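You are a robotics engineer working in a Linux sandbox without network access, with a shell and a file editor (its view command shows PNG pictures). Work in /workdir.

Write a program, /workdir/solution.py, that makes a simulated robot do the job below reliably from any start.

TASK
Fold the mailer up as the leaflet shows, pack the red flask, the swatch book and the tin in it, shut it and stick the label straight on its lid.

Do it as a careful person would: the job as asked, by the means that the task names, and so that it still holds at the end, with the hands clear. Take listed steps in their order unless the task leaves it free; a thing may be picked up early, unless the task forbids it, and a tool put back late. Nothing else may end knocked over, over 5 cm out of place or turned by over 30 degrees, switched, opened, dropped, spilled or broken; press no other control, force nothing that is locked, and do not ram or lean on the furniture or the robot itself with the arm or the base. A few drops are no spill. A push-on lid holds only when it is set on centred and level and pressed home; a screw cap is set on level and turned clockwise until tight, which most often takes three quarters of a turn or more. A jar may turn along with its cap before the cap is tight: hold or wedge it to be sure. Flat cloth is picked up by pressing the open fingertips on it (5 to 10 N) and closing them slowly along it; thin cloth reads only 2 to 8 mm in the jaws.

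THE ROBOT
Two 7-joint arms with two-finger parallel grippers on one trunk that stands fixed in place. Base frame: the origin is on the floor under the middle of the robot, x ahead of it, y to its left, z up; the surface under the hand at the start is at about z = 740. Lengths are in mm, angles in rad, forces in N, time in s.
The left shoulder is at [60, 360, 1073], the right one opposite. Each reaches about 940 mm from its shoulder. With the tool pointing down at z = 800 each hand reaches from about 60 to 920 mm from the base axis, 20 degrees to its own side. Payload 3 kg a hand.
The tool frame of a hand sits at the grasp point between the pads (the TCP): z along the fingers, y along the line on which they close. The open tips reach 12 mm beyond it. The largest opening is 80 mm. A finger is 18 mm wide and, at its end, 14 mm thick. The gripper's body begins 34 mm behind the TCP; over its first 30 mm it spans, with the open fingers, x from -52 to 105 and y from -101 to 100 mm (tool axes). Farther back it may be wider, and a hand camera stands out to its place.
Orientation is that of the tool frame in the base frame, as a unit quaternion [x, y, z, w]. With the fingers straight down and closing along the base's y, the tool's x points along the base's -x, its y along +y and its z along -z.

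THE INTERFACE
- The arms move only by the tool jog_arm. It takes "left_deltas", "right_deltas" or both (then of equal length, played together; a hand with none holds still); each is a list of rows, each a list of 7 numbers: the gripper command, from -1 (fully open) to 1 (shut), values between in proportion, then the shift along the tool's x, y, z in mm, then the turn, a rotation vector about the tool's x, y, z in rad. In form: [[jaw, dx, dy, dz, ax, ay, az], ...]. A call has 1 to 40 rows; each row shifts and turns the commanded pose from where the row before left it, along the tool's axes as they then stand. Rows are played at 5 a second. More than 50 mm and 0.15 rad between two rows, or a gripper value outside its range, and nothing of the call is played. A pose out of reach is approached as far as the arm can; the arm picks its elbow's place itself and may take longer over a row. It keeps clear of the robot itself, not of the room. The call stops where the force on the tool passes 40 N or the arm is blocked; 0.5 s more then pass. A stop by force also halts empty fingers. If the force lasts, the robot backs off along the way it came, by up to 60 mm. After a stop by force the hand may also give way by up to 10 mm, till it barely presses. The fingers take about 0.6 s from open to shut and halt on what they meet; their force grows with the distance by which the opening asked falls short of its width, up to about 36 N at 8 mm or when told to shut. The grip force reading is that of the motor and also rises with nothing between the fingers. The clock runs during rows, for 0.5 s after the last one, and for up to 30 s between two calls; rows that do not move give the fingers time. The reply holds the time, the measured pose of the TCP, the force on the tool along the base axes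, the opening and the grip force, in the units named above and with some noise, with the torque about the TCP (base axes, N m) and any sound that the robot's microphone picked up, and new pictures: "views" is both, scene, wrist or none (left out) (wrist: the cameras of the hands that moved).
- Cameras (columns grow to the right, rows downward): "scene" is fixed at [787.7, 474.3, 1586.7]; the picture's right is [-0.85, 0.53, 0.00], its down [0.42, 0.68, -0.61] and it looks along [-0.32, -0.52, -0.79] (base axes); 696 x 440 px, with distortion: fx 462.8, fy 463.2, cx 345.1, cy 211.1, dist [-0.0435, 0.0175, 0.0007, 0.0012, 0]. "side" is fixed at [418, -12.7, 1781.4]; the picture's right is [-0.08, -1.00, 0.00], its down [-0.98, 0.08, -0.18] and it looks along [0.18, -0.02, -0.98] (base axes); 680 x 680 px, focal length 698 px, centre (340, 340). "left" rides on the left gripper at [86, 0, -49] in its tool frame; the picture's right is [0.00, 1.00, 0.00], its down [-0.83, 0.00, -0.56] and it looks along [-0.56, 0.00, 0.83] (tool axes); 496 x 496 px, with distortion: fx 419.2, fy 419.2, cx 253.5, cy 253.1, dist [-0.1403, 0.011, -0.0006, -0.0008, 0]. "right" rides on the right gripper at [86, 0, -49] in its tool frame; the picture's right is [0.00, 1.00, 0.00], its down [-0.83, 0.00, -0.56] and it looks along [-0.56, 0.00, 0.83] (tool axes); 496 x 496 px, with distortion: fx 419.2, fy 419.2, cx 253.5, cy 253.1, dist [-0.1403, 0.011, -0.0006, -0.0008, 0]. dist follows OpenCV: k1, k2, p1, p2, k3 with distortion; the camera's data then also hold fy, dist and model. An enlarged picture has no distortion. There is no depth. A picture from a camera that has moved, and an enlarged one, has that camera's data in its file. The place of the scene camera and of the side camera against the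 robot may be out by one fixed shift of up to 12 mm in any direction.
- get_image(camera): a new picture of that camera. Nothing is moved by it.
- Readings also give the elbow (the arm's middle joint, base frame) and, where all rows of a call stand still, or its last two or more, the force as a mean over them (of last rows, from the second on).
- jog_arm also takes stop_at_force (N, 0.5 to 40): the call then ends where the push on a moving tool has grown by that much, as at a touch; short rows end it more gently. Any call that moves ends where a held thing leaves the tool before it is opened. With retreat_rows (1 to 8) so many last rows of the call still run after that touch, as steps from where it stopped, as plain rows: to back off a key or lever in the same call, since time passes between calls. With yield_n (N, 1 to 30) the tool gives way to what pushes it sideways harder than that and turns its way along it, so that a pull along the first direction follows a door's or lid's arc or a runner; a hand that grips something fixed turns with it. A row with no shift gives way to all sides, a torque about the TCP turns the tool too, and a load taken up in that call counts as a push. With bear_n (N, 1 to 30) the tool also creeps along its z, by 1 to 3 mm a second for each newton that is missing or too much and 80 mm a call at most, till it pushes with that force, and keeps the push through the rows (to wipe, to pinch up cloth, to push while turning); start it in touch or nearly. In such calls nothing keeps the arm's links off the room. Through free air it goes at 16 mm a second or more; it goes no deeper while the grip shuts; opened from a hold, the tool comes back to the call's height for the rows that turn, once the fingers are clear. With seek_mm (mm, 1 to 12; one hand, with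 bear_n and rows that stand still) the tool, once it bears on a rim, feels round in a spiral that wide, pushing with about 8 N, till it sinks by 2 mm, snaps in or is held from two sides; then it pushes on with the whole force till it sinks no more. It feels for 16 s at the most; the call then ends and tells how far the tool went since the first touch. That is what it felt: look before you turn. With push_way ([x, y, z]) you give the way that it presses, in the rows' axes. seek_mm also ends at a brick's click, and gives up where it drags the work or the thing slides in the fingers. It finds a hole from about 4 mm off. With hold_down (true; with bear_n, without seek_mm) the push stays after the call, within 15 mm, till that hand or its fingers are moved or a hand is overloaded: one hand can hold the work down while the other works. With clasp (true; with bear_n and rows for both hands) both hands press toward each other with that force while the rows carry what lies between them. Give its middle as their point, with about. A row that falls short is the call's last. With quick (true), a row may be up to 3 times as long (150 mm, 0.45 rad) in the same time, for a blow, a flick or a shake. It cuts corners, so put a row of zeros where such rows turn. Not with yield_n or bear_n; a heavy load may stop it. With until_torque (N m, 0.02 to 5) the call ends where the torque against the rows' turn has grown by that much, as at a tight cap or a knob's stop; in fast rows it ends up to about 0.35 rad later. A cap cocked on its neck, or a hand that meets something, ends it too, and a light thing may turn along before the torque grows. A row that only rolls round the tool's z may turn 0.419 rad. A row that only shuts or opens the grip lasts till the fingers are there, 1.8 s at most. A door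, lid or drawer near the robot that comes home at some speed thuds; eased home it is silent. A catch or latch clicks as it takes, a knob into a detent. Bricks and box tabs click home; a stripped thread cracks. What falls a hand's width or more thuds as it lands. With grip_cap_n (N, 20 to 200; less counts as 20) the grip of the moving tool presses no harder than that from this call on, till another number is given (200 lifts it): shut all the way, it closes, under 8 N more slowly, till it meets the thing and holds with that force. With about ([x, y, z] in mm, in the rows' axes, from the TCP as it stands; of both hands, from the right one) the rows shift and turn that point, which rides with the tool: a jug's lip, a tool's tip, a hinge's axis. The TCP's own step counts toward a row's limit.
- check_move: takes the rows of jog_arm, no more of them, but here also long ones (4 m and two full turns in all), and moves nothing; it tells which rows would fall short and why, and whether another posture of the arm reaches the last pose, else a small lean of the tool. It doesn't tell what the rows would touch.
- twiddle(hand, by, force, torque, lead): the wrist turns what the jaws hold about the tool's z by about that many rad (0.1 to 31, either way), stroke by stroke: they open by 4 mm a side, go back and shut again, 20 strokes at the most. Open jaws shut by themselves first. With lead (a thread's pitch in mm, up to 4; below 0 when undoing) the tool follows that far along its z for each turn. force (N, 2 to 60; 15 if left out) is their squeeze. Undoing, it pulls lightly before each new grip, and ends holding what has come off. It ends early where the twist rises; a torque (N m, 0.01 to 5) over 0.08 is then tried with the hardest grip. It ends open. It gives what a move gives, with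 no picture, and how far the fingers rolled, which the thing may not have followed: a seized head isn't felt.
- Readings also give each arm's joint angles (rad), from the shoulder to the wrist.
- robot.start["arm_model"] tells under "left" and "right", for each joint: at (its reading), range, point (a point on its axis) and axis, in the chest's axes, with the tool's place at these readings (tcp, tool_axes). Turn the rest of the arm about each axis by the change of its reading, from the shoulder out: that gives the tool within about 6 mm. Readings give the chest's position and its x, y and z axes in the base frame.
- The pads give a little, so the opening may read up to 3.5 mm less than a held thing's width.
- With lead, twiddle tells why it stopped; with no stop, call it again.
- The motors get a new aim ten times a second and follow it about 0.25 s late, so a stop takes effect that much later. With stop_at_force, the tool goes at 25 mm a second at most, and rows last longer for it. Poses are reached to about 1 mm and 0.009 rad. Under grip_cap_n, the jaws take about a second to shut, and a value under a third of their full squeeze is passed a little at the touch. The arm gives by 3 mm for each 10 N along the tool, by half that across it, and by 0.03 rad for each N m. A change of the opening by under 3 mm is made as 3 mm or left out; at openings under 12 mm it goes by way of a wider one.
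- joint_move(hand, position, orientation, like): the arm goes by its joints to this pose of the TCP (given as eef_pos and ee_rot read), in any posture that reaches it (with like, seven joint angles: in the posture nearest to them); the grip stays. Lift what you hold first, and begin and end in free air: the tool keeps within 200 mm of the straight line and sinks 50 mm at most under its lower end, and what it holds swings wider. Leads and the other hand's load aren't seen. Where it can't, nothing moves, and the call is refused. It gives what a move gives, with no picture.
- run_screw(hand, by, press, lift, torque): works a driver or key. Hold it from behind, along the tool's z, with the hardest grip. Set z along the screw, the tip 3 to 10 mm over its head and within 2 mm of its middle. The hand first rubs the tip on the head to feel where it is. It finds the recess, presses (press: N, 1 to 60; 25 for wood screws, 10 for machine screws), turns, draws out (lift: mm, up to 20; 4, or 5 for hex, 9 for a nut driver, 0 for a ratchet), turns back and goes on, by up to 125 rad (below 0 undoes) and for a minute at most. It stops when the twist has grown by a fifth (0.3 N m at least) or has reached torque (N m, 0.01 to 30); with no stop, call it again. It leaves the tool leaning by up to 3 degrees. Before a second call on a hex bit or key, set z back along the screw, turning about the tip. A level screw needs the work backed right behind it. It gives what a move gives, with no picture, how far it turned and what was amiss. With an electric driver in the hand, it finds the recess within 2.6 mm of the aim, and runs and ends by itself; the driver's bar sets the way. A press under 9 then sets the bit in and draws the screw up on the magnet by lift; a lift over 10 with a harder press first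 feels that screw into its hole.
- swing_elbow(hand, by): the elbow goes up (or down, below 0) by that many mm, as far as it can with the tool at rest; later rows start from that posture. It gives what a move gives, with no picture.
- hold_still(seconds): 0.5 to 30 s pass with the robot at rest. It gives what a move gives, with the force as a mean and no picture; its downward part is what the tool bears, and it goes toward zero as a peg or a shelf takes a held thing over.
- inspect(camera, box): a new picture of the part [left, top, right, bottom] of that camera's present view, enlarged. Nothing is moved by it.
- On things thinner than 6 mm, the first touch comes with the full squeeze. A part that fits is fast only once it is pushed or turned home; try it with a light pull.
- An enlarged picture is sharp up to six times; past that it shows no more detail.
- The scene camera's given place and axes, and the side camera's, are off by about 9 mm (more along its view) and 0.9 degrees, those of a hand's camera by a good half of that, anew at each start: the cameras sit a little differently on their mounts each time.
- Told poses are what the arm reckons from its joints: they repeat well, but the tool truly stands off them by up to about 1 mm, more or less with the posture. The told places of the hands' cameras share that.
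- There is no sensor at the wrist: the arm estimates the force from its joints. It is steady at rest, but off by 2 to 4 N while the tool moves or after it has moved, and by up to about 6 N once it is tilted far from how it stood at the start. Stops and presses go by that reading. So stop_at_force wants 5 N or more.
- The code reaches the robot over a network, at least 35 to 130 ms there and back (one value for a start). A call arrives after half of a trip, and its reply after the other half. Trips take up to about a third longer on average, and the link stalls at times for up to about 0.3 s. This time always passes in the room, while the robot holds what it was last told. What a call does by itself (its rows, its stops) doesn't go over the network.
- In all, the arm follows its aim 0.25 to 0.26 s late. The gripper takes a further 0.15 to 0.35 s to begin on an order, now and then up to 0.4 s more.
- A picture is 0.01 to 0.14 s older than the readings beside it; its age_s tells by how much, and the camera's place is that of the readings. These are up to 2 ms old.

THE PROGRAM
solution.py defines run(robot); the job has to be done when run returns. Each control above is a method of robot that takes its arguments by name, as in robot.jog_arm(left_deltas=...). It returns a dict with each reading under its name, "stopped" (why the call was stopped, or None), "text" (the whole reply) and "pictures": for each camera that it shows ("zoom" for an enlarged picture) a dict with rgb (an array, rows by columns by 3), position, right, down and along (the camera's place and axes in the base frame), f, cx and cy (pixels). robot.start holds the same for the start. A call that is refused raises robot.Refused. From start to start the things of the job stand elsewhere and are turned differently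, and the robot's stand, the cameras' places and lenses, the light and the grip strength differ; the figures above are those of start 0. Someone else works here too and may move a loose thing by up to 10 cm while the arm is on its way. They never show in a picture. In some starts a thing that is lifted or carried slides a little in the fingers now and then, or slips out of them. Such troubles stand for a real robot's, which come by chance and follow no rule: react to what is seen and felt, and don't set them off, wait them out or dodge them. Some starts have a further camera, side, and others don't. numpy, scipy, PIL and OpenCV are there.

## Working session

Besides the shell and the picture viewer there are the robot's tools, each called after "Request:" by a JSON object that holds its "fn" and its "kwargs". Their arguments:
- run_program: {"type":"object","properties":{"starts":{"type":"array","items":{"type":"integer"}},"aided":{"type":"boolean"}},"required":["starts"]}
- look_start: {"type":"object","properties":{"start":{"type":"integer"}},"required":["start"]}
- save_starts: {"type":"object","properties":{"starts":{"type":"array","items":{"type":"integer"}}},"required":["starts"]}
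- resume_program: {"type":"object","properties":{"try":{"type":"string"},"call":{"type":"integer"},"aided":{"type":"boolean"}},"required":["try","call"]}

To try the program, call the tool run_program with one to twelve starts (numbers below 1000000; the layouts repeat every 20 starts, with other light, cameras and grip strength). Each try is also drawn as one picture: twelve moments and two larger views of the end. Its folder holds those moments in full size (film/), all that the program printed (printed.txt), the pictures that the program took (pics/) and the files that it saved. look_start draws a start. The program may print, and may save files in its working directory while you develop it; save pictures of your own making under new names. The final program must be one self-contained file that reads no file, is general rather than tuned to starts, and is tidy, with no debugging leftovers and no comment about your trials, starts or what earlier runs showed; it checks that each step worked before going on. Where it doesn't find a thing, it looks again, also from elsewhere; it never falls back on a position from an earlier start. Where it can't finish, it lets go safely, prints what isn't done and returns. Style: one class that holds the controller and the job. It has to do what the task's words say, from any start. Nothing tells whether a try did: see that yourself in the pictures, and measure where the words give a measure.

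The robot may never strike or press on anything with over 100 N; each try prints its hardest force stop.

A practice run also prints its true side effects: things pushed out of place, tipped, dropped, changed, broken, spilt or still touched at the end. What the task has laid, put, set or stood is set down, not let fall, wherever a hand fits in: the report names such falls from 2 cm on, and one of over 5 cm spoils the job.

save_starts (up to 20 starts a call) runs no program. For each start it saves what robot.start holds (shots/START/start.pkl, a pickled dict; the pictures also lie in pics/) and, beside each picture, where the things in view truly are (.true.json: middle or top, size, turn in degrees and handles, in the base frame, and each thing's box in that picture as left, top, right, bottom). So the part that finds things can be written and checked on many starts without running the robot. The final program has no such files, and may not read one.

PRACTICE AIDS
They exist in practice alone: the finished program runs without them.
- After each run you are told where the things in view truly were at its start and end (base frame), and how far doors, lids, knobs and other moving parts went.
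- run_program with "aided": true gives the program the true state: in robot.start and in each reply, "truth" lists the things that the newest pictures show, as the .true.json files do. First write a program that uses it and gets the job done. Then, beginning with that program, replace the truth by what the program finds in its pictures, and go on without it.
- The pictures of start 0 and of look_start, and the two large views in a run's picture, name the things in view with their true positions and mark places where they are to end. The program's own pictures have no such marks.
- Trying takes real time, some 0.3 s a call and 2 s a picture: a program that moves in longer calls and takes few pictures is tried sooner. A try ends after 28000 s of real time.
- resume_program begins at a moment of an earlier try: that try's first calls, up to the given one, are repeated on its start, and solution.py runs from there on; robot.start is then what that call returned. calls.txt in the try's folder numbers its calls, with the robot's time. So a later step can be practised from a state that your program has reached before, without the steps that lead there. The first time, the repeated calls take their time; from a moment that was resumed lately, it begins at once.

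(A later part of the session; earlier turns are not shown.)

```bash
cd /workdir; cat dev/lib.py
```

```text
import numpy as np, cv2, pickle, json, time
from scipy.spatial.transform import Rotation as Rot
np.set_printoptions(precision=1,suppress=True,linewidth=200)
A=lambda *v: np.array(v,float)
def unit(v):
    v=np.asarray(v,float); return v/np.linalg.norm(v)
def rot(axis,deg): return Rot.from_rotvec(unit(axis)*np.radians(deg)).as_matrix()
def T(p,R=np.eye(3)):
    M=np.eye(4); M[:3,:3]=R; M[:3,3]=p; return M
def axes(z,y):
    z=unit(z); y=np.asarray(y,float); y=unit(y-z*(y@z)); return np.column_stack([np.cross(y,z),y,z])
def axes_x(z,x):
    z=unit(z); x=np.asarray(x,float); x=unit(x-z*(x@z)); return np.column_stack([x,np.cross(z,x),z])
S=lambda a:np.sin(np.radians(a)); C=lambda a:np.cos(np.radians(a))
DOWN=axes([0,0,-1],[0,1,0])
LOG=open('log.txt','a')
def log(*a):
    print(*a,file=LOG,flush=True)
def jawcmd(mm): return float(np.clip(1-mm/40,-1,1))
class Abort(Exception): pass
def cam(x,y,lean=0,side=0):
    'tool down, camera toward (x,y); lean>0 raises the camera side; side rolls about tool x'
    return axes_x([0,0,-1],[x,y,0])@rot([0,1,0],lean)@rot([1,0,0],side)
def exp(f):
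    def run(robot):
        b=Bot(robot)
        try: f(b)
        except Abort:
            b.pic('scene','zz_scene')
    return run
def line(a,b,mm):
    n=max(1,int(np.ceil(np.linalg.norm(a[:3,3]-b[:3,3])/mm))); rv=Rot.from_matrix(a[:3,:3].T@b[:3,:3]).as_rotvec()
    return [T(a[:3,3]+(b[:3,3]-a[:3,3])*i/n,a[:3,:3]@Rot.from_rotvec(rv*i/n).as_matrix()) for i in range(1,n+1)]
class Bot:
    strict=True; carry=False; verbose=False; F=np.eye(4)
    def __init__(s,robot):
        s.r=robot; s.last=dict(robot.start); s.n=0
        s.cmd={h:s.pose(h) for h in('left','right')}
        s.jaw={h:(1.0 if s.last[h+'_finger_force']>10 else jawcmd(s.last[h+'_opening'])) for h in('left','right')}
        s.truth=robot.start.get('truth',[]); s.known={t['name']:t for t in s.truth}
    def pose(s,h): return T(s.last[h+'_eef_pos'],Rot.from_quat(s.last[h+'_ee_rot']).as_matrix())
    def call(s,name,**k):
        r=getattr(s.r,name)(**k); s.n+=1
        s.last.update(r)
        for l in r.get('text','').split('\n'):
            if any(w in l for w in('sound','click','thud','heard')): log('  ~',l[:150])
        if r.get('stopped'): log(f'  !! call {s.n}',r['stopped'][:200]); s.last['stopped']=None
        if r.get('truth'):
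            s.truth=r['truth']; s.known.update({t['name']:t for t in s.truth})
        if s.verbose: s.rep('.'+name)
        return r
    def angles(s):
        return ' '.join(''.join(w[0] for w in t['name'].split()[1:])+'=%.0f'%t['now'] for t in sorted(s.truth,key=lambda t:t['name']) if 'now' in t and abs(t['now'])>=1)
    def rep(s,tag,hands=('left','right')):
        L=s.last
        m=[t for t in s.truth if t['name']=='mailer']
        log(f"[{s.n}] t={L['t']:.0f} {tag}",*[f"{h[0]}:{(np.linalg.inv(s.F)@s.pose(h))[:3,3]} F{np.array(L[h+'_contact_force'])@s.F[:3,:3]} o{L[h+'_opening']:.0f}" for h in hands],L.get('stopped') or '',L.get('sound') or '','|',s.angles(),(m[0]['centre'],m[0]['yaw'],m[0]['tilt']) if m else '')
    def go(s,left=None,right=None,jl=None,jr=None,mm=40,rad=0.14,wait=0,views='none',**k):
        "left/right: pose or list of poses (or (pose,jaw mm))"
        paths={h:(p if isinstance(p,list) else [p]) for h,p in(('left',left),('right',right)) if p is not None}
        for h,j in(('left',jl),('right',jr)):
            if j is not None:
                s.jaw[h]=jawcmd(j); paths.setdefault(h,[s.cmd[h]])
        n=max(len(p) for p in paths.values())
        rows={h:[] for h in paths}; cur={h:s.cmd[h] for h in paths}
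        for i in range(n):
            tg={};m=1
            for h,p in paths.items():
                w=p[min(i,len(p)-1)]; j=s.jaw[h]
                if isinstance(w,tuple): w,j=w[0],jawcmd(w[1])
                d=w[:3,3]-cur[h][:3,3]; rv=Rot.from_matrix(cur[h][:3,:3].T@w[:3,:3]).as_rotvec()
                tg[h]=(w,j,d,rv); m=max(m,int(np.ceil(np.linalg.norm(d)/mm-1e-6)),int(np.ceil(np.linalg.norm(rv)/rad-1e-6)))
            for h,(w,j,d,rv) in tg.items():
                R=cur[h][:3,:3]; j0=s.jaw[h]
                for q in range(m):
                    rows[h].append([float(j0+(j-j0)*(q+1)/m),*map(float,R.T@d/m),*map(float,rv/m)]); R=R@Rot.from_rotvec(rv/m).as_matrix()
                cur[h]=w; s.jaw[h]=j
        for h in rows: rows[h]+=[[s.jaw[h],0,0,0,0,0,0]]*wait
        N=len(next(iter(rows.values())))
        for i in range(0,N,40):
            r=s.call('jog_arm',**{h+'_deltas':v[i:i+40] for h,v in rows.items()},views=views if i+40>=N else 'none',**k)
            if r['stopped']: break
        for h in rows:
            e=np.linalg.norm(s.pose(h)[:3,3]-cur[h][:3,3])
            if e>10 and not r['stopped'] and 'bear_n' not in k: log('  ?? off',h,round(e,1),[l for l in r['text'].split('\n') if not l.startswith(('left_','right_','chest','t:'))])
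            s.cmd[h]=s.pose(h) if (e>10 or r['stopped'] or 'bear_n' in k or 'yield_n' in k) else cur[h]
            if r['stopped'] and 'left the tool' in r['stopped'] and s.carry: raise Abort()
            if r['stopped'] and 'left the tool' in r['stopped']: return s.go(**{g:(cur[g],(1-s.jaw[g])*40) for g in rows},mm=3,rad=.06,wait=wait)
            if s.strict and (e>10 and 'bear_n' not in k or r['stopped']) and 'stop_at_force' not in k: s.rep('ABORT'); raise Abort()
        return r
    def hold(s,h,n=12):
        s.one(h,s.cmd[h],wait=5,bear_n=min(n,6))
        return s.one(h,s.cmd[h],wait=3,bear_n=n,hold_down=True)
    def one(s,h,path=None,jaw=None,**k): return s.go(**{h:path,'j'+h[0]:jaw},**k)
    def pic(s,cam,name=None):
        r=s.call('get_image',camera=cam); p=r['pictures'][cam]
        if name: s.save(p,name)
        return p
    def save(s,p,name):
        cv2.imwrite(name+'.png',p['rgb'][:,:,::-1]); pickle.dump(p,open(name+'.pkl','wb'))
    def zoom(s,cam,pt,half_mm,name=None):
        c=s.r.start['pictures'].get(cam) if cam in('side','scene') and cam in s.r.start.get('pictures',{}) else s.pic(cam)
        (u,v),=project(c,[pt]); d=(np.array(pt)-c['position'])@c['along']; w=half_mm*c['f']/d
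        H,W=c['rgb'].shape[:2]
        box=[int(max(0,u-w)),int(max(0,v-w)),int(min(W,u+w)),int(min(H,v+w))]
        p=s.call('inspect',camera=cam,box=box)['pictures']['zoom']
        if name: s.save(p,name)
        return p
    def boxframe(s):
        m=s.known['mailer']; s.F=T([m['centre'][0],m['centre'][1],740],rot([0,0,1],m['yaw'])); return s.F
    def B(s,p,R): return s.F@T(p,R)
def project(c,P):
    P=np.asarray(P,float)-c['position']; z=P@c['along']; x=P@c['right']/z; y=P@c['down']/z
    if c.get('dist') is not None:
        k1,k2,p1,p2,k3=c['dist']; r2=x*x+y*y; g=1+r2*(k1+r2*(k2+r2*k3))
        x,y=x*g+2*p1*x*y+p2*(r2+2*x*x),y*g+p1*(r2+2*y*y)+2*p2*x*y
    return np.stack([c['cx']+c['f']*x,c['cy']+c.get('fy',c['f'])*y],-1)
def rectify(c,F,x0,x1,y0,y1,z,s=2):
    X,Y=np.meshgrid(np.arange(x0,x1,1/s),np.arange(y1,y0,-1/s))
    P=np.stack([X,Y,X*0+z],-1)@F[:3,:3].T+F[:3,3]; uv=project(c,P).astype('float32')
    return cv2.remap(c['rgb'],uv[...,0],uv[...,1],cv2.INTER_CUBIC)
def lookpose(target,direction,dist,right):
    "tool pose whose camera looks at target along direction"
    a=unit(direction); r=np.asarray(right,float); r=unit(r-a*(r@a)); d=np.cross(a,r)
    C=np.column_stack([r,d,a]); Ct=np.column_stack([[0,1,0],unit([-.8265,0,-.563]),unit([-.563,0,.8265])])
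    R=C@Ct.T
    return T(np.asarray(target)-a*dist-R@A(86,0,-49),R)
```

```bash
cd /workdir; cat tmp/off.py tmp/v.py tmp/f.py tmp/g.py tmp/r.py; cat dev/model.py dev/mont.py dev/L; ls runs | tail -20
```

```text
import sys; sys.path.insert(0,'/workdir/dev'); sys.path.insert(0,'/workdir/tmp')
from core import *
from v import *
import time
np.set_printoptions(precision=2,suppress=True,linewidth=200)
class Off(MailerJob):
    def __init__(s,st,run='085'):
        class R: start=pickle.load(open(f'/workdir/shots/{st%20}/start.pkl','rb'))
        super().__init__(R); s.V=views(st,run); s.known={t['name']:t for v in s.V.values() for t in v['truth']}
    def view(s,k):
        v=s.V[k]; s.cur=v
        for h in HANDS:
            s.state[h+'_eef_pos']=v['tools'][h][:3,3]; s.state[h+'_ee_rot']=Rotation.from_matrix(v['tools'][h][:3,:3]).as_quat(); s.state[h+'_joint angles']=v['joints'][h]; s.state[h+'_opening']=v['jaws'][h]
        return s.snap(v['hand'])
    def call(s,c,**k): return {'pictures':{s.cur['hand']:s.cur}}
    def true_place(s):
        "least squares over all panel centres in the truth"
        m=s.known['mailer']; return vec(*m['centre'][:2],m['yaw'])
def draw(j,v,k=1):
    im=np.clip(v['rgb']*170,0,255).astype('uint8'); im[v['hidden']>0]//=2; im=cv2.resize(im,None,fx=k,fy=k,interpolation=cv2.INTER_CUBIC)
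    idx,n,p,f=j.match_edges(v,j.camera(v),j.place,j.angles,3)
    for q,e in zip(p,f): cv2.circle(im,tuple(((q+.5)*k-.5).round().astype(int).tolist()),1,(0,255,0) if abs(e)<.7 else (255,255,0) if abs(e)<1.5 else (255,0,0),-1)
    return im
if __name__=='__main__':
  R=[]
  for st in ST:
    j=Off(st); t=time.time(); S=[j.view('sl'),j.view('sr')]; sc=j.find_blank(S); p0=j.place; t1=time.time()-t
    C=[j.view(k) for k in('al','bl','ar','br')]
    q=j.fit(S+C,{},(16,12,8,5,3,3),True); M,e=j.last_fit
    lv=[np.median(v['card'][cv2.erode(silhouette(j.camera(v),j.place,j.angles,1),np.ones((9,9)))>0]) for v in C]
    print(st,round(sc,2),p0-j.true_place(),j.place-j.true_place(),round(q,2),'mean',e[abs(e)<1.5].mean().round(2),'sd',e[abs(e)<1.5].std().round(2),j.mount['left'],j.mount['right'],np.array(lv),round(t1,1),round(time.time()-t,1))
    i=0
    for v,m in zip(S+C,M):
        if any(v is c for c in C): R+=list(zip(m[0],e[i:i+len(m[0])]))
        i+=len(m[0])
  pickle.dump(R,open('/workdir/tmp/R.pkl','wb')); mont([draw(j,v) for v in S+C],3)
import pickle,cv2,numpy as np,sys
def mont(ims,cols,f='/workdir/tmp/a.png'):
    H=max(i.shape[0] for i in ims); W=max(i.shape[1] for i in ims)
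    ims=[cv2.copyMakeBorder(i if i.ndim==3 else np.dstack([i]*3),0,H-i.shape[0],0,W-i.shape[1],0) for i in ims]
    while len(ims)%cols: ims.append(ims[0]*0)
    cv2.imwrite(f,np.vstack([np.hstack(ims[i:i+cols]) for i in range(0,len(ims),cols)])[:,:,::-1])
def views(s,run='085'): return pickle.load(open(f'/workdir/runs/{run}_start{s}/views.pkl','rb'))
ST=[0,1,2,5,7,10,12,13,16,19]
if __name__=='__main__':
    ims=[]
    for s in map(int,sys.argv[1].split(',')):
        V=views(s); ims+=[cv2.resize(V[k]['rgb'][::-1,::-1],None,fx=.7,fy=.7,interpolation=cv2.INTER_AREA) for k in V]
    print(list(V)); mont(ims,5)
import sys; sys.path.insert(0,'/workdir/dev')
from lib import *
from arm import *
def twist(h,P):
    z=P[:3,2]; ax=np.cross([0,0,-1],z); n=np.linalg.norm(ax); sw=ax/n*np.arccos(np.clip(-z[2],-1,1)) if n>1e-9 else ax
    x=Rot.from_rotvec(-sw).apply(P[:3,0]); az=np.degrees(np.arctan2(P[1,3]-(360 if h=='left' else -360),P[0,3]-60))
    return sw,(np.degrees(np.arctan2(x[1],x[0]))-az+45)%360+az-45
def swing(h,a,b,n=6):
    (s0,t0),(s1,t1)=twist(h,a),twist(h,b)
    return [T(a[:3,3]+(b[:3,3]-a[:3,3])*u,Rot.from_rotvec(s0+(s1-s0)*u).as_matrix()@cam(C(t0+(t1-t0)*u),S(t0+(t1-t0)*u))) for u in np.linspace(0,1,n+1)[1:]]
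PARK={'left':T((470,480,1020),cam(-1,0)),'right':T((470,-480,1020),cam(-1,0))}
def sol(h,P):
    up=P.copy(); up[2,3]=1000
    return solve(h,P,[PARK[h]]+swing(h,PARK[h],up))
if __name__=='__main__':
  L=[(556,-63,-123),(401,-75,-49),(415,-63,-100),(432,-154,-79),(343,-25,-86),(386,8,150),(481,54,-94),(583,22,-179),(435,68,55),(552,94,-100),(340,-38,-90),(400,0,0),(400,0,90),(550,0,90),(550,100,120),(400,-100,30)]
  for x,y,yaw in L:
    F=T((x,y,740),rot([0,0,1],yaw)); res=[]
    for w,hd in(('left','right'),('right','left')):
      for X in (-28,28):
        for d in (0,-20,20):
            qh,eh=sol(hd,F@T((X,46-abs(d)*.8,10),cam(S(d),C(d),-30)))
            for side in(1,-1):
              for lean in (0,-12,12):
                q,e=sol(w,F@T((X,-165,13),cam(side,0,lean))); q2,e2=ARM[w].go(q,F@T((X,-80,39),cam(side,0,lean)))
                if max(e,e2,eh)<2: res.append((min(gap(*((qq,qh) if w=='left' else (qh,qq))) for qq in(q,q2)),w,X,d,side,lean,ARM[w].margin(q),ARM[hd].margin(qh)))
    res.sort(reverse=True); print(x,y,yaw,len(res)); print('   ',res[0] if res else None); r0=[r for r in res if r[3]==0 and r[5]==0]; print('   ',r0[0] if r0 else None)
import sys; sys.path.insert(0,'/workdir/dev')
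from core import *
import pickle,time
class R: start=pickle.load(open('/workdir/shots/5/start.pkl','rb'))
j=MailerJob(R)
def t(h,P,q=None):
    t0=time.time(); q=j.follow(h,j.route(h,j.aim[h],j.parked(h))+j.route(h,j.parked(h),P),j.joints(h)); r=j.arms[h]['range']
    print(h,P[:3,3].round(),None if q is None else (q.round(2),np.minimum(q-r[:,0],r[:,1]-q).min().round(2)),round(time.time()-t0,3))
for h in HANDS:
    t(h,viewpoint((490,-270*SIDE[h],740),180,15,620))
    for c in((330,-60,740),(640,-130,740),(640,100,740),(420,-170,740)):
        for yaw in ((80,220) if h=='left' else (280,140)): t(h,viewpoint(c,yaw,15,440))
import sys; sys.path.insert(0,'/workdir/dev')
from lib import *
F=T([343,-25,740],rot([0,0,1],-85.9))
c=pickle.load(open('../runs/004_start5/b0.pkl','rb'))
s=3
im=rectify(c,F,-230,230,-130,290,3,s)[:,:,::-1]
im=np.clip(im*1.5,0,255).astype('uint8').copy()
for x in range(-220,230,20):
    cv2.putText(im,str(x),((x+230)*s-12,12),0,0.4,(0,255,255),1)
    for y in range(-120,290,20):
        cv2.circle(im,((x+230)*s,(290-y)*s),1,(255,255,0),-1)
for y in range(-120,290,20): cv2.putText(im,str(y),(0,(290-y)*s+4),0,0.4,(0,255,255),1)
cv2.imwrite('a.png',im)
import sys; sys.path.insert(0,'/workdir/dev')
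import numpy as np, cv2
from scipy.spatial.transform import Rotation as Rot
def rect(x0,x1,y0,y1): return [(x0,y0),(x1,y0),(x1,y1),(x0,y1)]
# name: parent, hinge point, outward direction, outline
PAN={'floor':(None,None,None,rect(-93,93,-56.5,56.5)),
 'front':('floor',(0,-56.5),(0,-1),rect(-90.5,90.5,-111.5,-56.5)),
 'back':('floor',(0,56.5),(0,1),rect(-90.5,90.5,56.5,111.5)),
 'lid':('back',(0,111.5),(0,1),rect(-82.5,82.5,111.5,221)),
 'tuck':('lid',(0,221),(0,1),[(-77.5,221),(77.5,221),(77.5,251),(72.2,263.7),(59.5,269),(-59.5,269),(-72.2,263.7),(-77.5,251)])}
for s,n in((1,'R'),(-1,'L')):
    m=lambda P,t=1:[(s*x,t*y) for x,y in P]
    ear=[(90.5,59),(143,59),(143,93),(118,108),(90.5,110)]
    PAN['wing'+n]=('lid',(s*82.5,0),(s,0),m([(82.5,114),(95,118),(108,127),(120,146),(128,163),(128,199),(82.5,214)]))
    PAN['fear'+n]=('front',(s*90.5,0),(s,0),m(ear,-1)); PAN['bear'+n]=('back',(s*90.5,0),(s,0),m(ear))
    PAN['outer'+n]=('floor',(s*93,0),(s,0),m(rect(93,148,-58,58)))
    PAN['top'+n]=('outer'+n,(s*148,0),(s,0),m(rect(148,155,-55,55)))
    PAN['inner'+n]=('top'+n,(s*155,0),(s,0),m([(155,-54),(208,-50.5),(208,50.5),(155,54)]))
def frames(ang):
    G={}
    for n,(p,h,d,_) in PAN.items():
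        if p is None: G[n]=np.eye(4); continue
        M=np.eye(4); M[:3,:3]=Rot.from_rotvec(np.radians(ang.get(n,0))*np.array([d[1],-d[0],0.])).as_matrix(); c=np.array([*h,1.5]); M[:3,3]=c-M[:3,:3]@c
        G[n]=G[p]@M
    return G
def _cloud(P,st=3):
    P=np.array(P,float); lo,hi=P.min(0),P.max(0)
    g=np.array([(x,y) for x in np.arange(lo[0],hi[0],st) for y in np.arange(lo[1],hi[1],st) if cv2.pointPolygonTest(P.astype('float32'),(float(x),float(y)),False)>=0])
    e=np.vstack([np.linspace(a,b,int(np.linalg.norm(a-b)/1.5)+2) for a,b in zip(P,np.roll(P,-1,0))])
    g=np.vstack([g,e]); return np.c_[g,np.full(len(g),1.5)]
CL={n:_cloud(v[3]) for n,v in PAN.items()}
def clouds(ang):
    G=frames(ang); return {n:CL[n]@G[n][:3,:3].T+G[n][:3,3] for n in PAN}
def sbox(P,lo,hi):
    d=np.maximum(np.array(lo)-P,P-np.array(hi)); return np.linalg.norm(np.maximum(d,0),axis=1)+np.minimum(d.max(1),0)
BOX={'palm':((-20,-101,-100),(20,101,-35)),'neck':((-30,-60,-100),(30,60,-65)),'small':((-52,-16,-82),(-30,16,-47)),'cam':((72,-13,-82),(105,13,-50)),'mount':((30,-6,-98),(80,6,-70)),'flange':((-42,-42,-260),(42,42,-100)),'bump':((-22,-88,-140),(22,88,-105))}
def hand(P,w):
    out={n:sbox(P,*b) for n,b in BOX.items()}
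    for s,n in((1,'f+'),(-1,'f-')):
        y=s*P[:,1]-w/2; th=np.interp(P[:,2],[-24,12],[26,14])
        d=np.stack([np.abs(P[:,0])-np.interp(P[:,2],[-24,12],[10.5,9]),np.maximum(-y,y-th),np.maximum(P[:,2]-12,-34-P[:,2])],1)
        out[n]=np.linalg.norm(np.maximum(d,0),axis=1)+np.minimum(d.max(1),0)
    return out
def handpts(w):
    pts={}
    B=dict(BOX); B['f+']=((-9,w/2,-34),(9,w/2+14,12)); B['f-']=((-9,-w/2-14,-34),(9,-w/2,12))
    for n,(lo,hi) in B.items():
        g=np.stack(np.meshgrid(*[np.linspace(a,b,int((b-a)/7)+2) for a,b in zip(lo,hi)]),-1).reshape(-1,3)
        pts[n]=g[((g==lo)|(g==hi)).any(1)]
    return pts
def near(Th,w,ang,lim=8,other=None):
    "parts of a hand at Th (box frame) that come within lim of a panel face, the table or the other hand"
    Ti=np.linalg.inv(Th); out=[]
    cl={n:(P,1.5) for n,P in clouds(ang).items()}
    if other: cl.update({'O'+n:(P@other[0][:3,:3].T+other[0][:3,3],0) for n,P in handpts(other[1]).items()})
    for n,(P,t) in cl.items():
        for k,d in hand(P@Ti[:3,:3].T+Ti[:3,3],w).items():
            if d.min()-t<lim: out.append((round(d.min()-t),k,n))
    for k,P in handpts(w).items():
        z=(P@Th[:3,:3].T+Th[:3,3])[:,2].min()
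        if z<lim: out.append((round(z),k,'table'))
    return ' '.join(f'{k}/{n}:{d}' for d,k,n in sorted(out))
import sys,cv2,numpy as np,glob,os
import os; os.path.exists("/workdir/tmp/a.png") and os.remove("/workdir/tmp/a.png")
# usage: mont.py cols size pattern...
cols=int(sys.argv[1]); sz=int(sys.argv[2]); fs=[]
last=sorted(glob.glob('/workdir/runs/*'))[-1]
for p in sys.argv[3:]: fs+=sorted(glob.glob(p if p.startswith(('/','runs','tmp')) else last+'/'+p))
ims=[]
for f in fs:
    i=cv2.imread(f); k=sz/max(i.shape[:2]); i=cv2.resize(i,None,fx=k,fy=k,interpolation=cv2.INTER_AREA if k<1 else cv2.INTER_CUBIC)
    g=min(2.2,200/np.percentile(i,97)); i=np.clip(i*g,0,255).astype('uint8')
    cv2.putText(i,os.path.basename(f)[:-4],(3,14),0,0.5,(0,255,255),1); ims.append(i)
H=max(i.shape[0] for i in ims); W=max(i.shape[1] for i in ims)
ims=[cv2.copyMakeBorder(i,0,H-i.shape[0],0,W-i.shape[1],0) for i in ims]
while len(ims)%cols: ims.append(ims[0]*0)
cv2.imwrite('/workdir/tmp/a.png',np.vstack([np.hstack(ims[i:i+cols]) for i in range(0,len(ims),cols)]))
#!/bin/bash
d=$(ls -d /workdir/runs/* | tail -1); echo $d; cat $d/log.txt | cut -c1-${1:-400}; grep -A30 Traceback $d/printed.txt | tail -8
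084_start0
084_start1
084_start2
084_start3
084_start4
084_start5
084_start6
084_start7
084_start8
084_start9
085_start0
085_start1
085_start10
085_start12
085_start13
085_start16
085_start19
085_start2
085_start5
085_start7
```

```bash
cd /workdir; cat runs/034*/solution.py; echo ------; cat runs/080*/solution.py; echo ------; cat runs/082*/solution.py; echo -----; cat runs/083*/solution.py; echo ----; cat runs/068*/solution.py; echo ----; cat runs/070*/solution.py; echo ---;  cat runs/064*/solution.py
```

```text
import sys,os; sys.path.insert(0,'/workdir/dev')
from job import *
@job
def run(b):
    b.boxframe(); b.front(); b.boxframe(); b.back(peak=[155,160,152][VAR]); b.boxframe(); b.pic('scene','a3')
    b.go(right=T((500,-400,1000),cam(-1,0)))
    b.grip_front(1)
    FB=T((540,70,740),rot([0,0,1],-90)); G=np.linalg.inv(b.F)@b.cmd['left']
    up=T((0,0,3))
    b.go(left=[up@b.cmd['left'],up@FB@G],mm=15,rad=.08); b.F=FB
    b.go(left=T((0,0,-3))@FB@G,mm=2,wait=2); b.pic('scene','a4'); b.rep('B')
import sys,os; sys.path.insert(0,'/workdir/dev')
from job import *
@job
def run(b):
    b.boxframe(); b.front(); b.boxframe(); b.back(peak=[155,160,152][VAR]); b.boxframe(); b.pic('scene','a3')
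    b.go(right=T((500,-400,1000),cam(-1,0)))
    b.grip_front(1)
    FB=T((540,70,740),rot([0,0,1],-90)); G=np.linalg.inv(b.F)@b.cmd['left']
    up=T((0,0,3))
    b.go(left=[up@b.cmd['left'],up@FB@G],mm=15,rad=.08); b.F=FB
    b.go(left=T((0,0,-3))@FB@G,mm=2,wait=2); b.pic('scene','a4'); b.rep('B')
------
import sys,os; sys.path.insert(0,'/workdir/dev')
from job import *
@job
def run(b):
    b.boxframe(); m=b.known['label']; c=A(*m['centre']); u=A(C(m['yaw']+90),S(m['yaw']+90),0); v=np.cross(u,(0,0,1)); z=A(0,0,1)
    F=T(c-38*u,rot([0,0,1],m['yaw'])); P=lambda y,z,w,phi=40:b.lab(F,y,z,phi,50,w)
    log(P(0,0,0)[0])
    b.go(left=[b.B((-100,0,300),cam(0,-1))],right=T((500,-350,1000),cam(0,1)),jr=30)
    b.go(right=[P(-30,90,30),P(-25,-3,30)]); b.rep('near')
    b.go(left=lookpose(c-20*u,-z*0.45+v,260,(-1,0,0))); b.pic('left','l0')
    b.go(right=[P(0,-3,30)],mm=8,wait=1); b.zoom('left',c-20*u,70,'l1')
    b.go(right=[P(0.5,4,30),P(2,9,30),P(4,13,30)],mm=2,wait=1); b.zoom('left',c-20*u,70,'l2')
    b.go(right=[P(4,13,w) for w in np.linspace(30,0,11)],wait=5); b.zoom('left',c-20*u,70,'l3'); b.rep('shut',['right'])
    b.go(right=[P(9,28,0),P(20,45,0)],mm=3,wait=1); b.zoom('left',c-10*u+20*z,70,'l4'); b.rep('up',['right'])
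    b.go(right=[P(25,90,0)],mm=3,wait=3); b.zoom('left',c-0*u+55*z,70,'l5'); b.rep('up',['right'])
    log(b.known['label'],b.known['label feeder'])
------
import sys,os; sys.path.insert(0,'/workdir/dev')
from job import *
@job
def run(b):
    b.F=T((549,66,740),rot([0,0,1],-93)); b.jaw['right']=1; z=A(0,0,1)
    F=b.B((22,-38,58.3),np.eye(3)); P=lambda y,z,phi,w=0:b.lab(F,y,z-2,phi,50,w); c=b.B((22,0,70),np.eye(3))[:3,3]
    b.go(left=[T((0,0,100))@b.cmd["left"],b.B((-150,0,300),cam(0,-1)),lookpose(c,-z*0.25+b.F[:3,0],260,(1,0,0))])
    b.go(right=[T((0,0,30))@b.cmd['right'],P(21,110,40),P(21,62,40)]); b.zoom('left',c,75,'l0')
    b.go(right=[P(21,52,40),P(16,45,42),P(12,38,46)],mm=2,wait=1); b.zoom('left',c,75,'l1')
    b.go(right=[P(10.5,31,52),P(11,25,58),P(12.5,22,60)],mm=2,wait=3); b.zoom('left',c,75,'l2'); b.rep('laid',['right']); log(b.known['label'])
    b.go(right=[P(12.5,22,60,w) for w in np.linspace(0,16,5)],wait=3); b.zoom('left',c,75,'l3')
    b.go(right=[P(-8,22,60,16)],mm=2,wait=3); b.zoom('left',c,75,'l4'); b.rep('out',['right']); log(b.known['label'])
    b.go(right=[P(-30,40,60,16)],mm=4,wait=3); b.zoom('left',c,75,'l5'); log(b.known['label'])
    for i in range(6): cv2.imwrite(f'l{i}.png',cv2.imread(f'l{i}.png')[::-1,::-1])
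-----
import sys,os; sys.path.insert(0,'/workdir/dev')
from job import *
@job
def run(b):
    b.F=T((549,66,740),rot([0,0,1],-93)); b.jaw['right']=1; z=A(0,0,1)
    F=b.B((22,-38,58.3),np.eye(3)); P=lambda y,z,phi,w=0:b.lab(F,y,z-2,phi,50,w); c=b.B((22,0,70),np.eye(3))[:3,3]
    H=lambda x,y,z,t=60:b.flat(-1,(-x,y,z),t,at=(-9,0,12))
    b.go(left=[H(-80,18,130),H(-10,18,75),H(14,18,63)],jl=0); b.zoom('scene',c,110,'l0')
    b.go(left=H(14,18,55),mm=1.5,wait=3); b.rep('pressed'); log(b.known['label'])
    b.go(right=[P(12.5,22,60,w) for w in np.linspace(0,16,5)],wait=3); b.zoom('scene',c,110,'l1')
    b.go(right=[P(0,20,60,16)],mm=2,wait=3); b.zoom('scene',c,110,'l2'); b.rep('out'); log(b.known['label'])
    b.go(right=[P(-12,20,60,16)],mm=2,wait=3); b.zoom('scene',c,110,'l3'); b.rep('out'); log(b.known['label'])
    b.go(right=[P(-40,40,60,16),P(-80,120,40,16)],mm=8,wait=3); b.zoom('scene',c,110,'l4'); log(b.known['label'])
    b.go(left=H(14,18,75),mm=3,wait=3); b.zoom('scene',c,110,'l5');  log(b.known['label'])
    b.go(left=H(-100,18,150)); b.go(left=lookpose(c,-z*0.25+b.F[:3,0],260,(1,0,0))); b.zoom('left',c,75,'l6')
    cv2.imwrite('l6.png',cv2.imread('l6.png')[::-1,::-1])
----
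import sys,os; sys.path.insert(0,'/workdir/dev')
from job import *
@job
def run(b):
    b.boxframe(); B=b.B; b.jaw['right']=1; sg=-1; h='left'; y=0
    b.rep('start')
    def G(x,z,w,t):
        c=A(x,z)-(w+7)*A(C(t),-S(t)); return b.fin(sg,(c[0],y,c[1]),w,0,t),w
    for k in [(96.5,31,34,-4),(97,27,28,-8),(96.5,24,22,-5),(95.5,22,16,-1),(94.5,21,11,3),(94,21,8,4)]:
        b.one(h,[G(*k)],mm=3,rad=.06,wait=3); b.rep(str(k),[h])
    b.latch(-1); b.pic('scene','a1'); b.rep('end')
----
import sys,os; sys.path.insert(0,'/workdir/dev')
from job import *
@job
def run(b):
    b.boxframe(); B=b.B; b.jaw['left']=1
    b.untuck(1)
    b.go(left=[B((-260,60,260),cam(0,-1)),B((-260,60,220),cam(1,-0.3,20))],right=[B((230,100,270),cam(0,-1)),B((200,100,270),cam(1,-0.3))])
    b.pic('scene'); b.boxframe(); b.rep('free')
    b.hold_tuck(-1); b.wing(-1,161); b.bend_tuck(-1); b.wingoff(-1,161); b.untuck(-1,34); b.pic('scene','b1'); b.rep('end')
---
import sys,os; sys.path.insert(0,'/workdir/dev')
from job import *
@job
def run(b):
    b.pic('scene'); b.boxframe(); B=b.B; b.jaw['right']=jawcmd(20); b.jaw['left']=1
    b.strict=False
    R=cam(0,-1); V='both'
    def tab(tag):
        b.pic('scene'); 
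        k={t['name']:t.get('now') for t in b.known.values()}; a=[k.get('mailer right '+n,0) for n in('outer wall','wall top','inner wall')]
        log(tag,a,np.round(chain(a,62+55.7,(55.05,6.9,56),(93.25,1.5))[0],2).tolist(),[k.get('mailer '+n) for n in('front wall','back wall','right front ear','right back ear')],'z',round(b.last['right_eef_pos'][2]-740,2),b.last['right_opening'],b.last['right_finger_force'],b.last['right_contact_force'],b.known['mailer']['centre'])
    P=lambda z,x=89.2:B((x,-6,z),R)
    H=B((0,-56.5,1.5),np.eye(3))
    b.go(left=H@T((0,0,0),rot([1,0,0],4))@np.linalg.inv(H)@b.cmd['left'],rad=.02,wait=2,views=V); tab('tilted')
    b.go(right=[P(30)],jr=7.5,wait=5,views=V); tab('9')
    for d in (6,3,3,3,3,1):
        r=b.call('jog_arm',right_deltas=[[b.jaw['right'],0,0,q,0,0,0] for q in [d/5]*5+[0,0]],views=V); tab('press')
        if r['stopped'] or 'click' in r['text']: break
    b.call('jog_arm',right_deltas=[[b.jaw['right'],0,0,-3,0,0,0]]*3)
    b.sync('right')
    b.go(jr=40,wait=5,views=V); tab('open')
    b.go(right=[P(90)],wait=5,views=V); tab('up')
```

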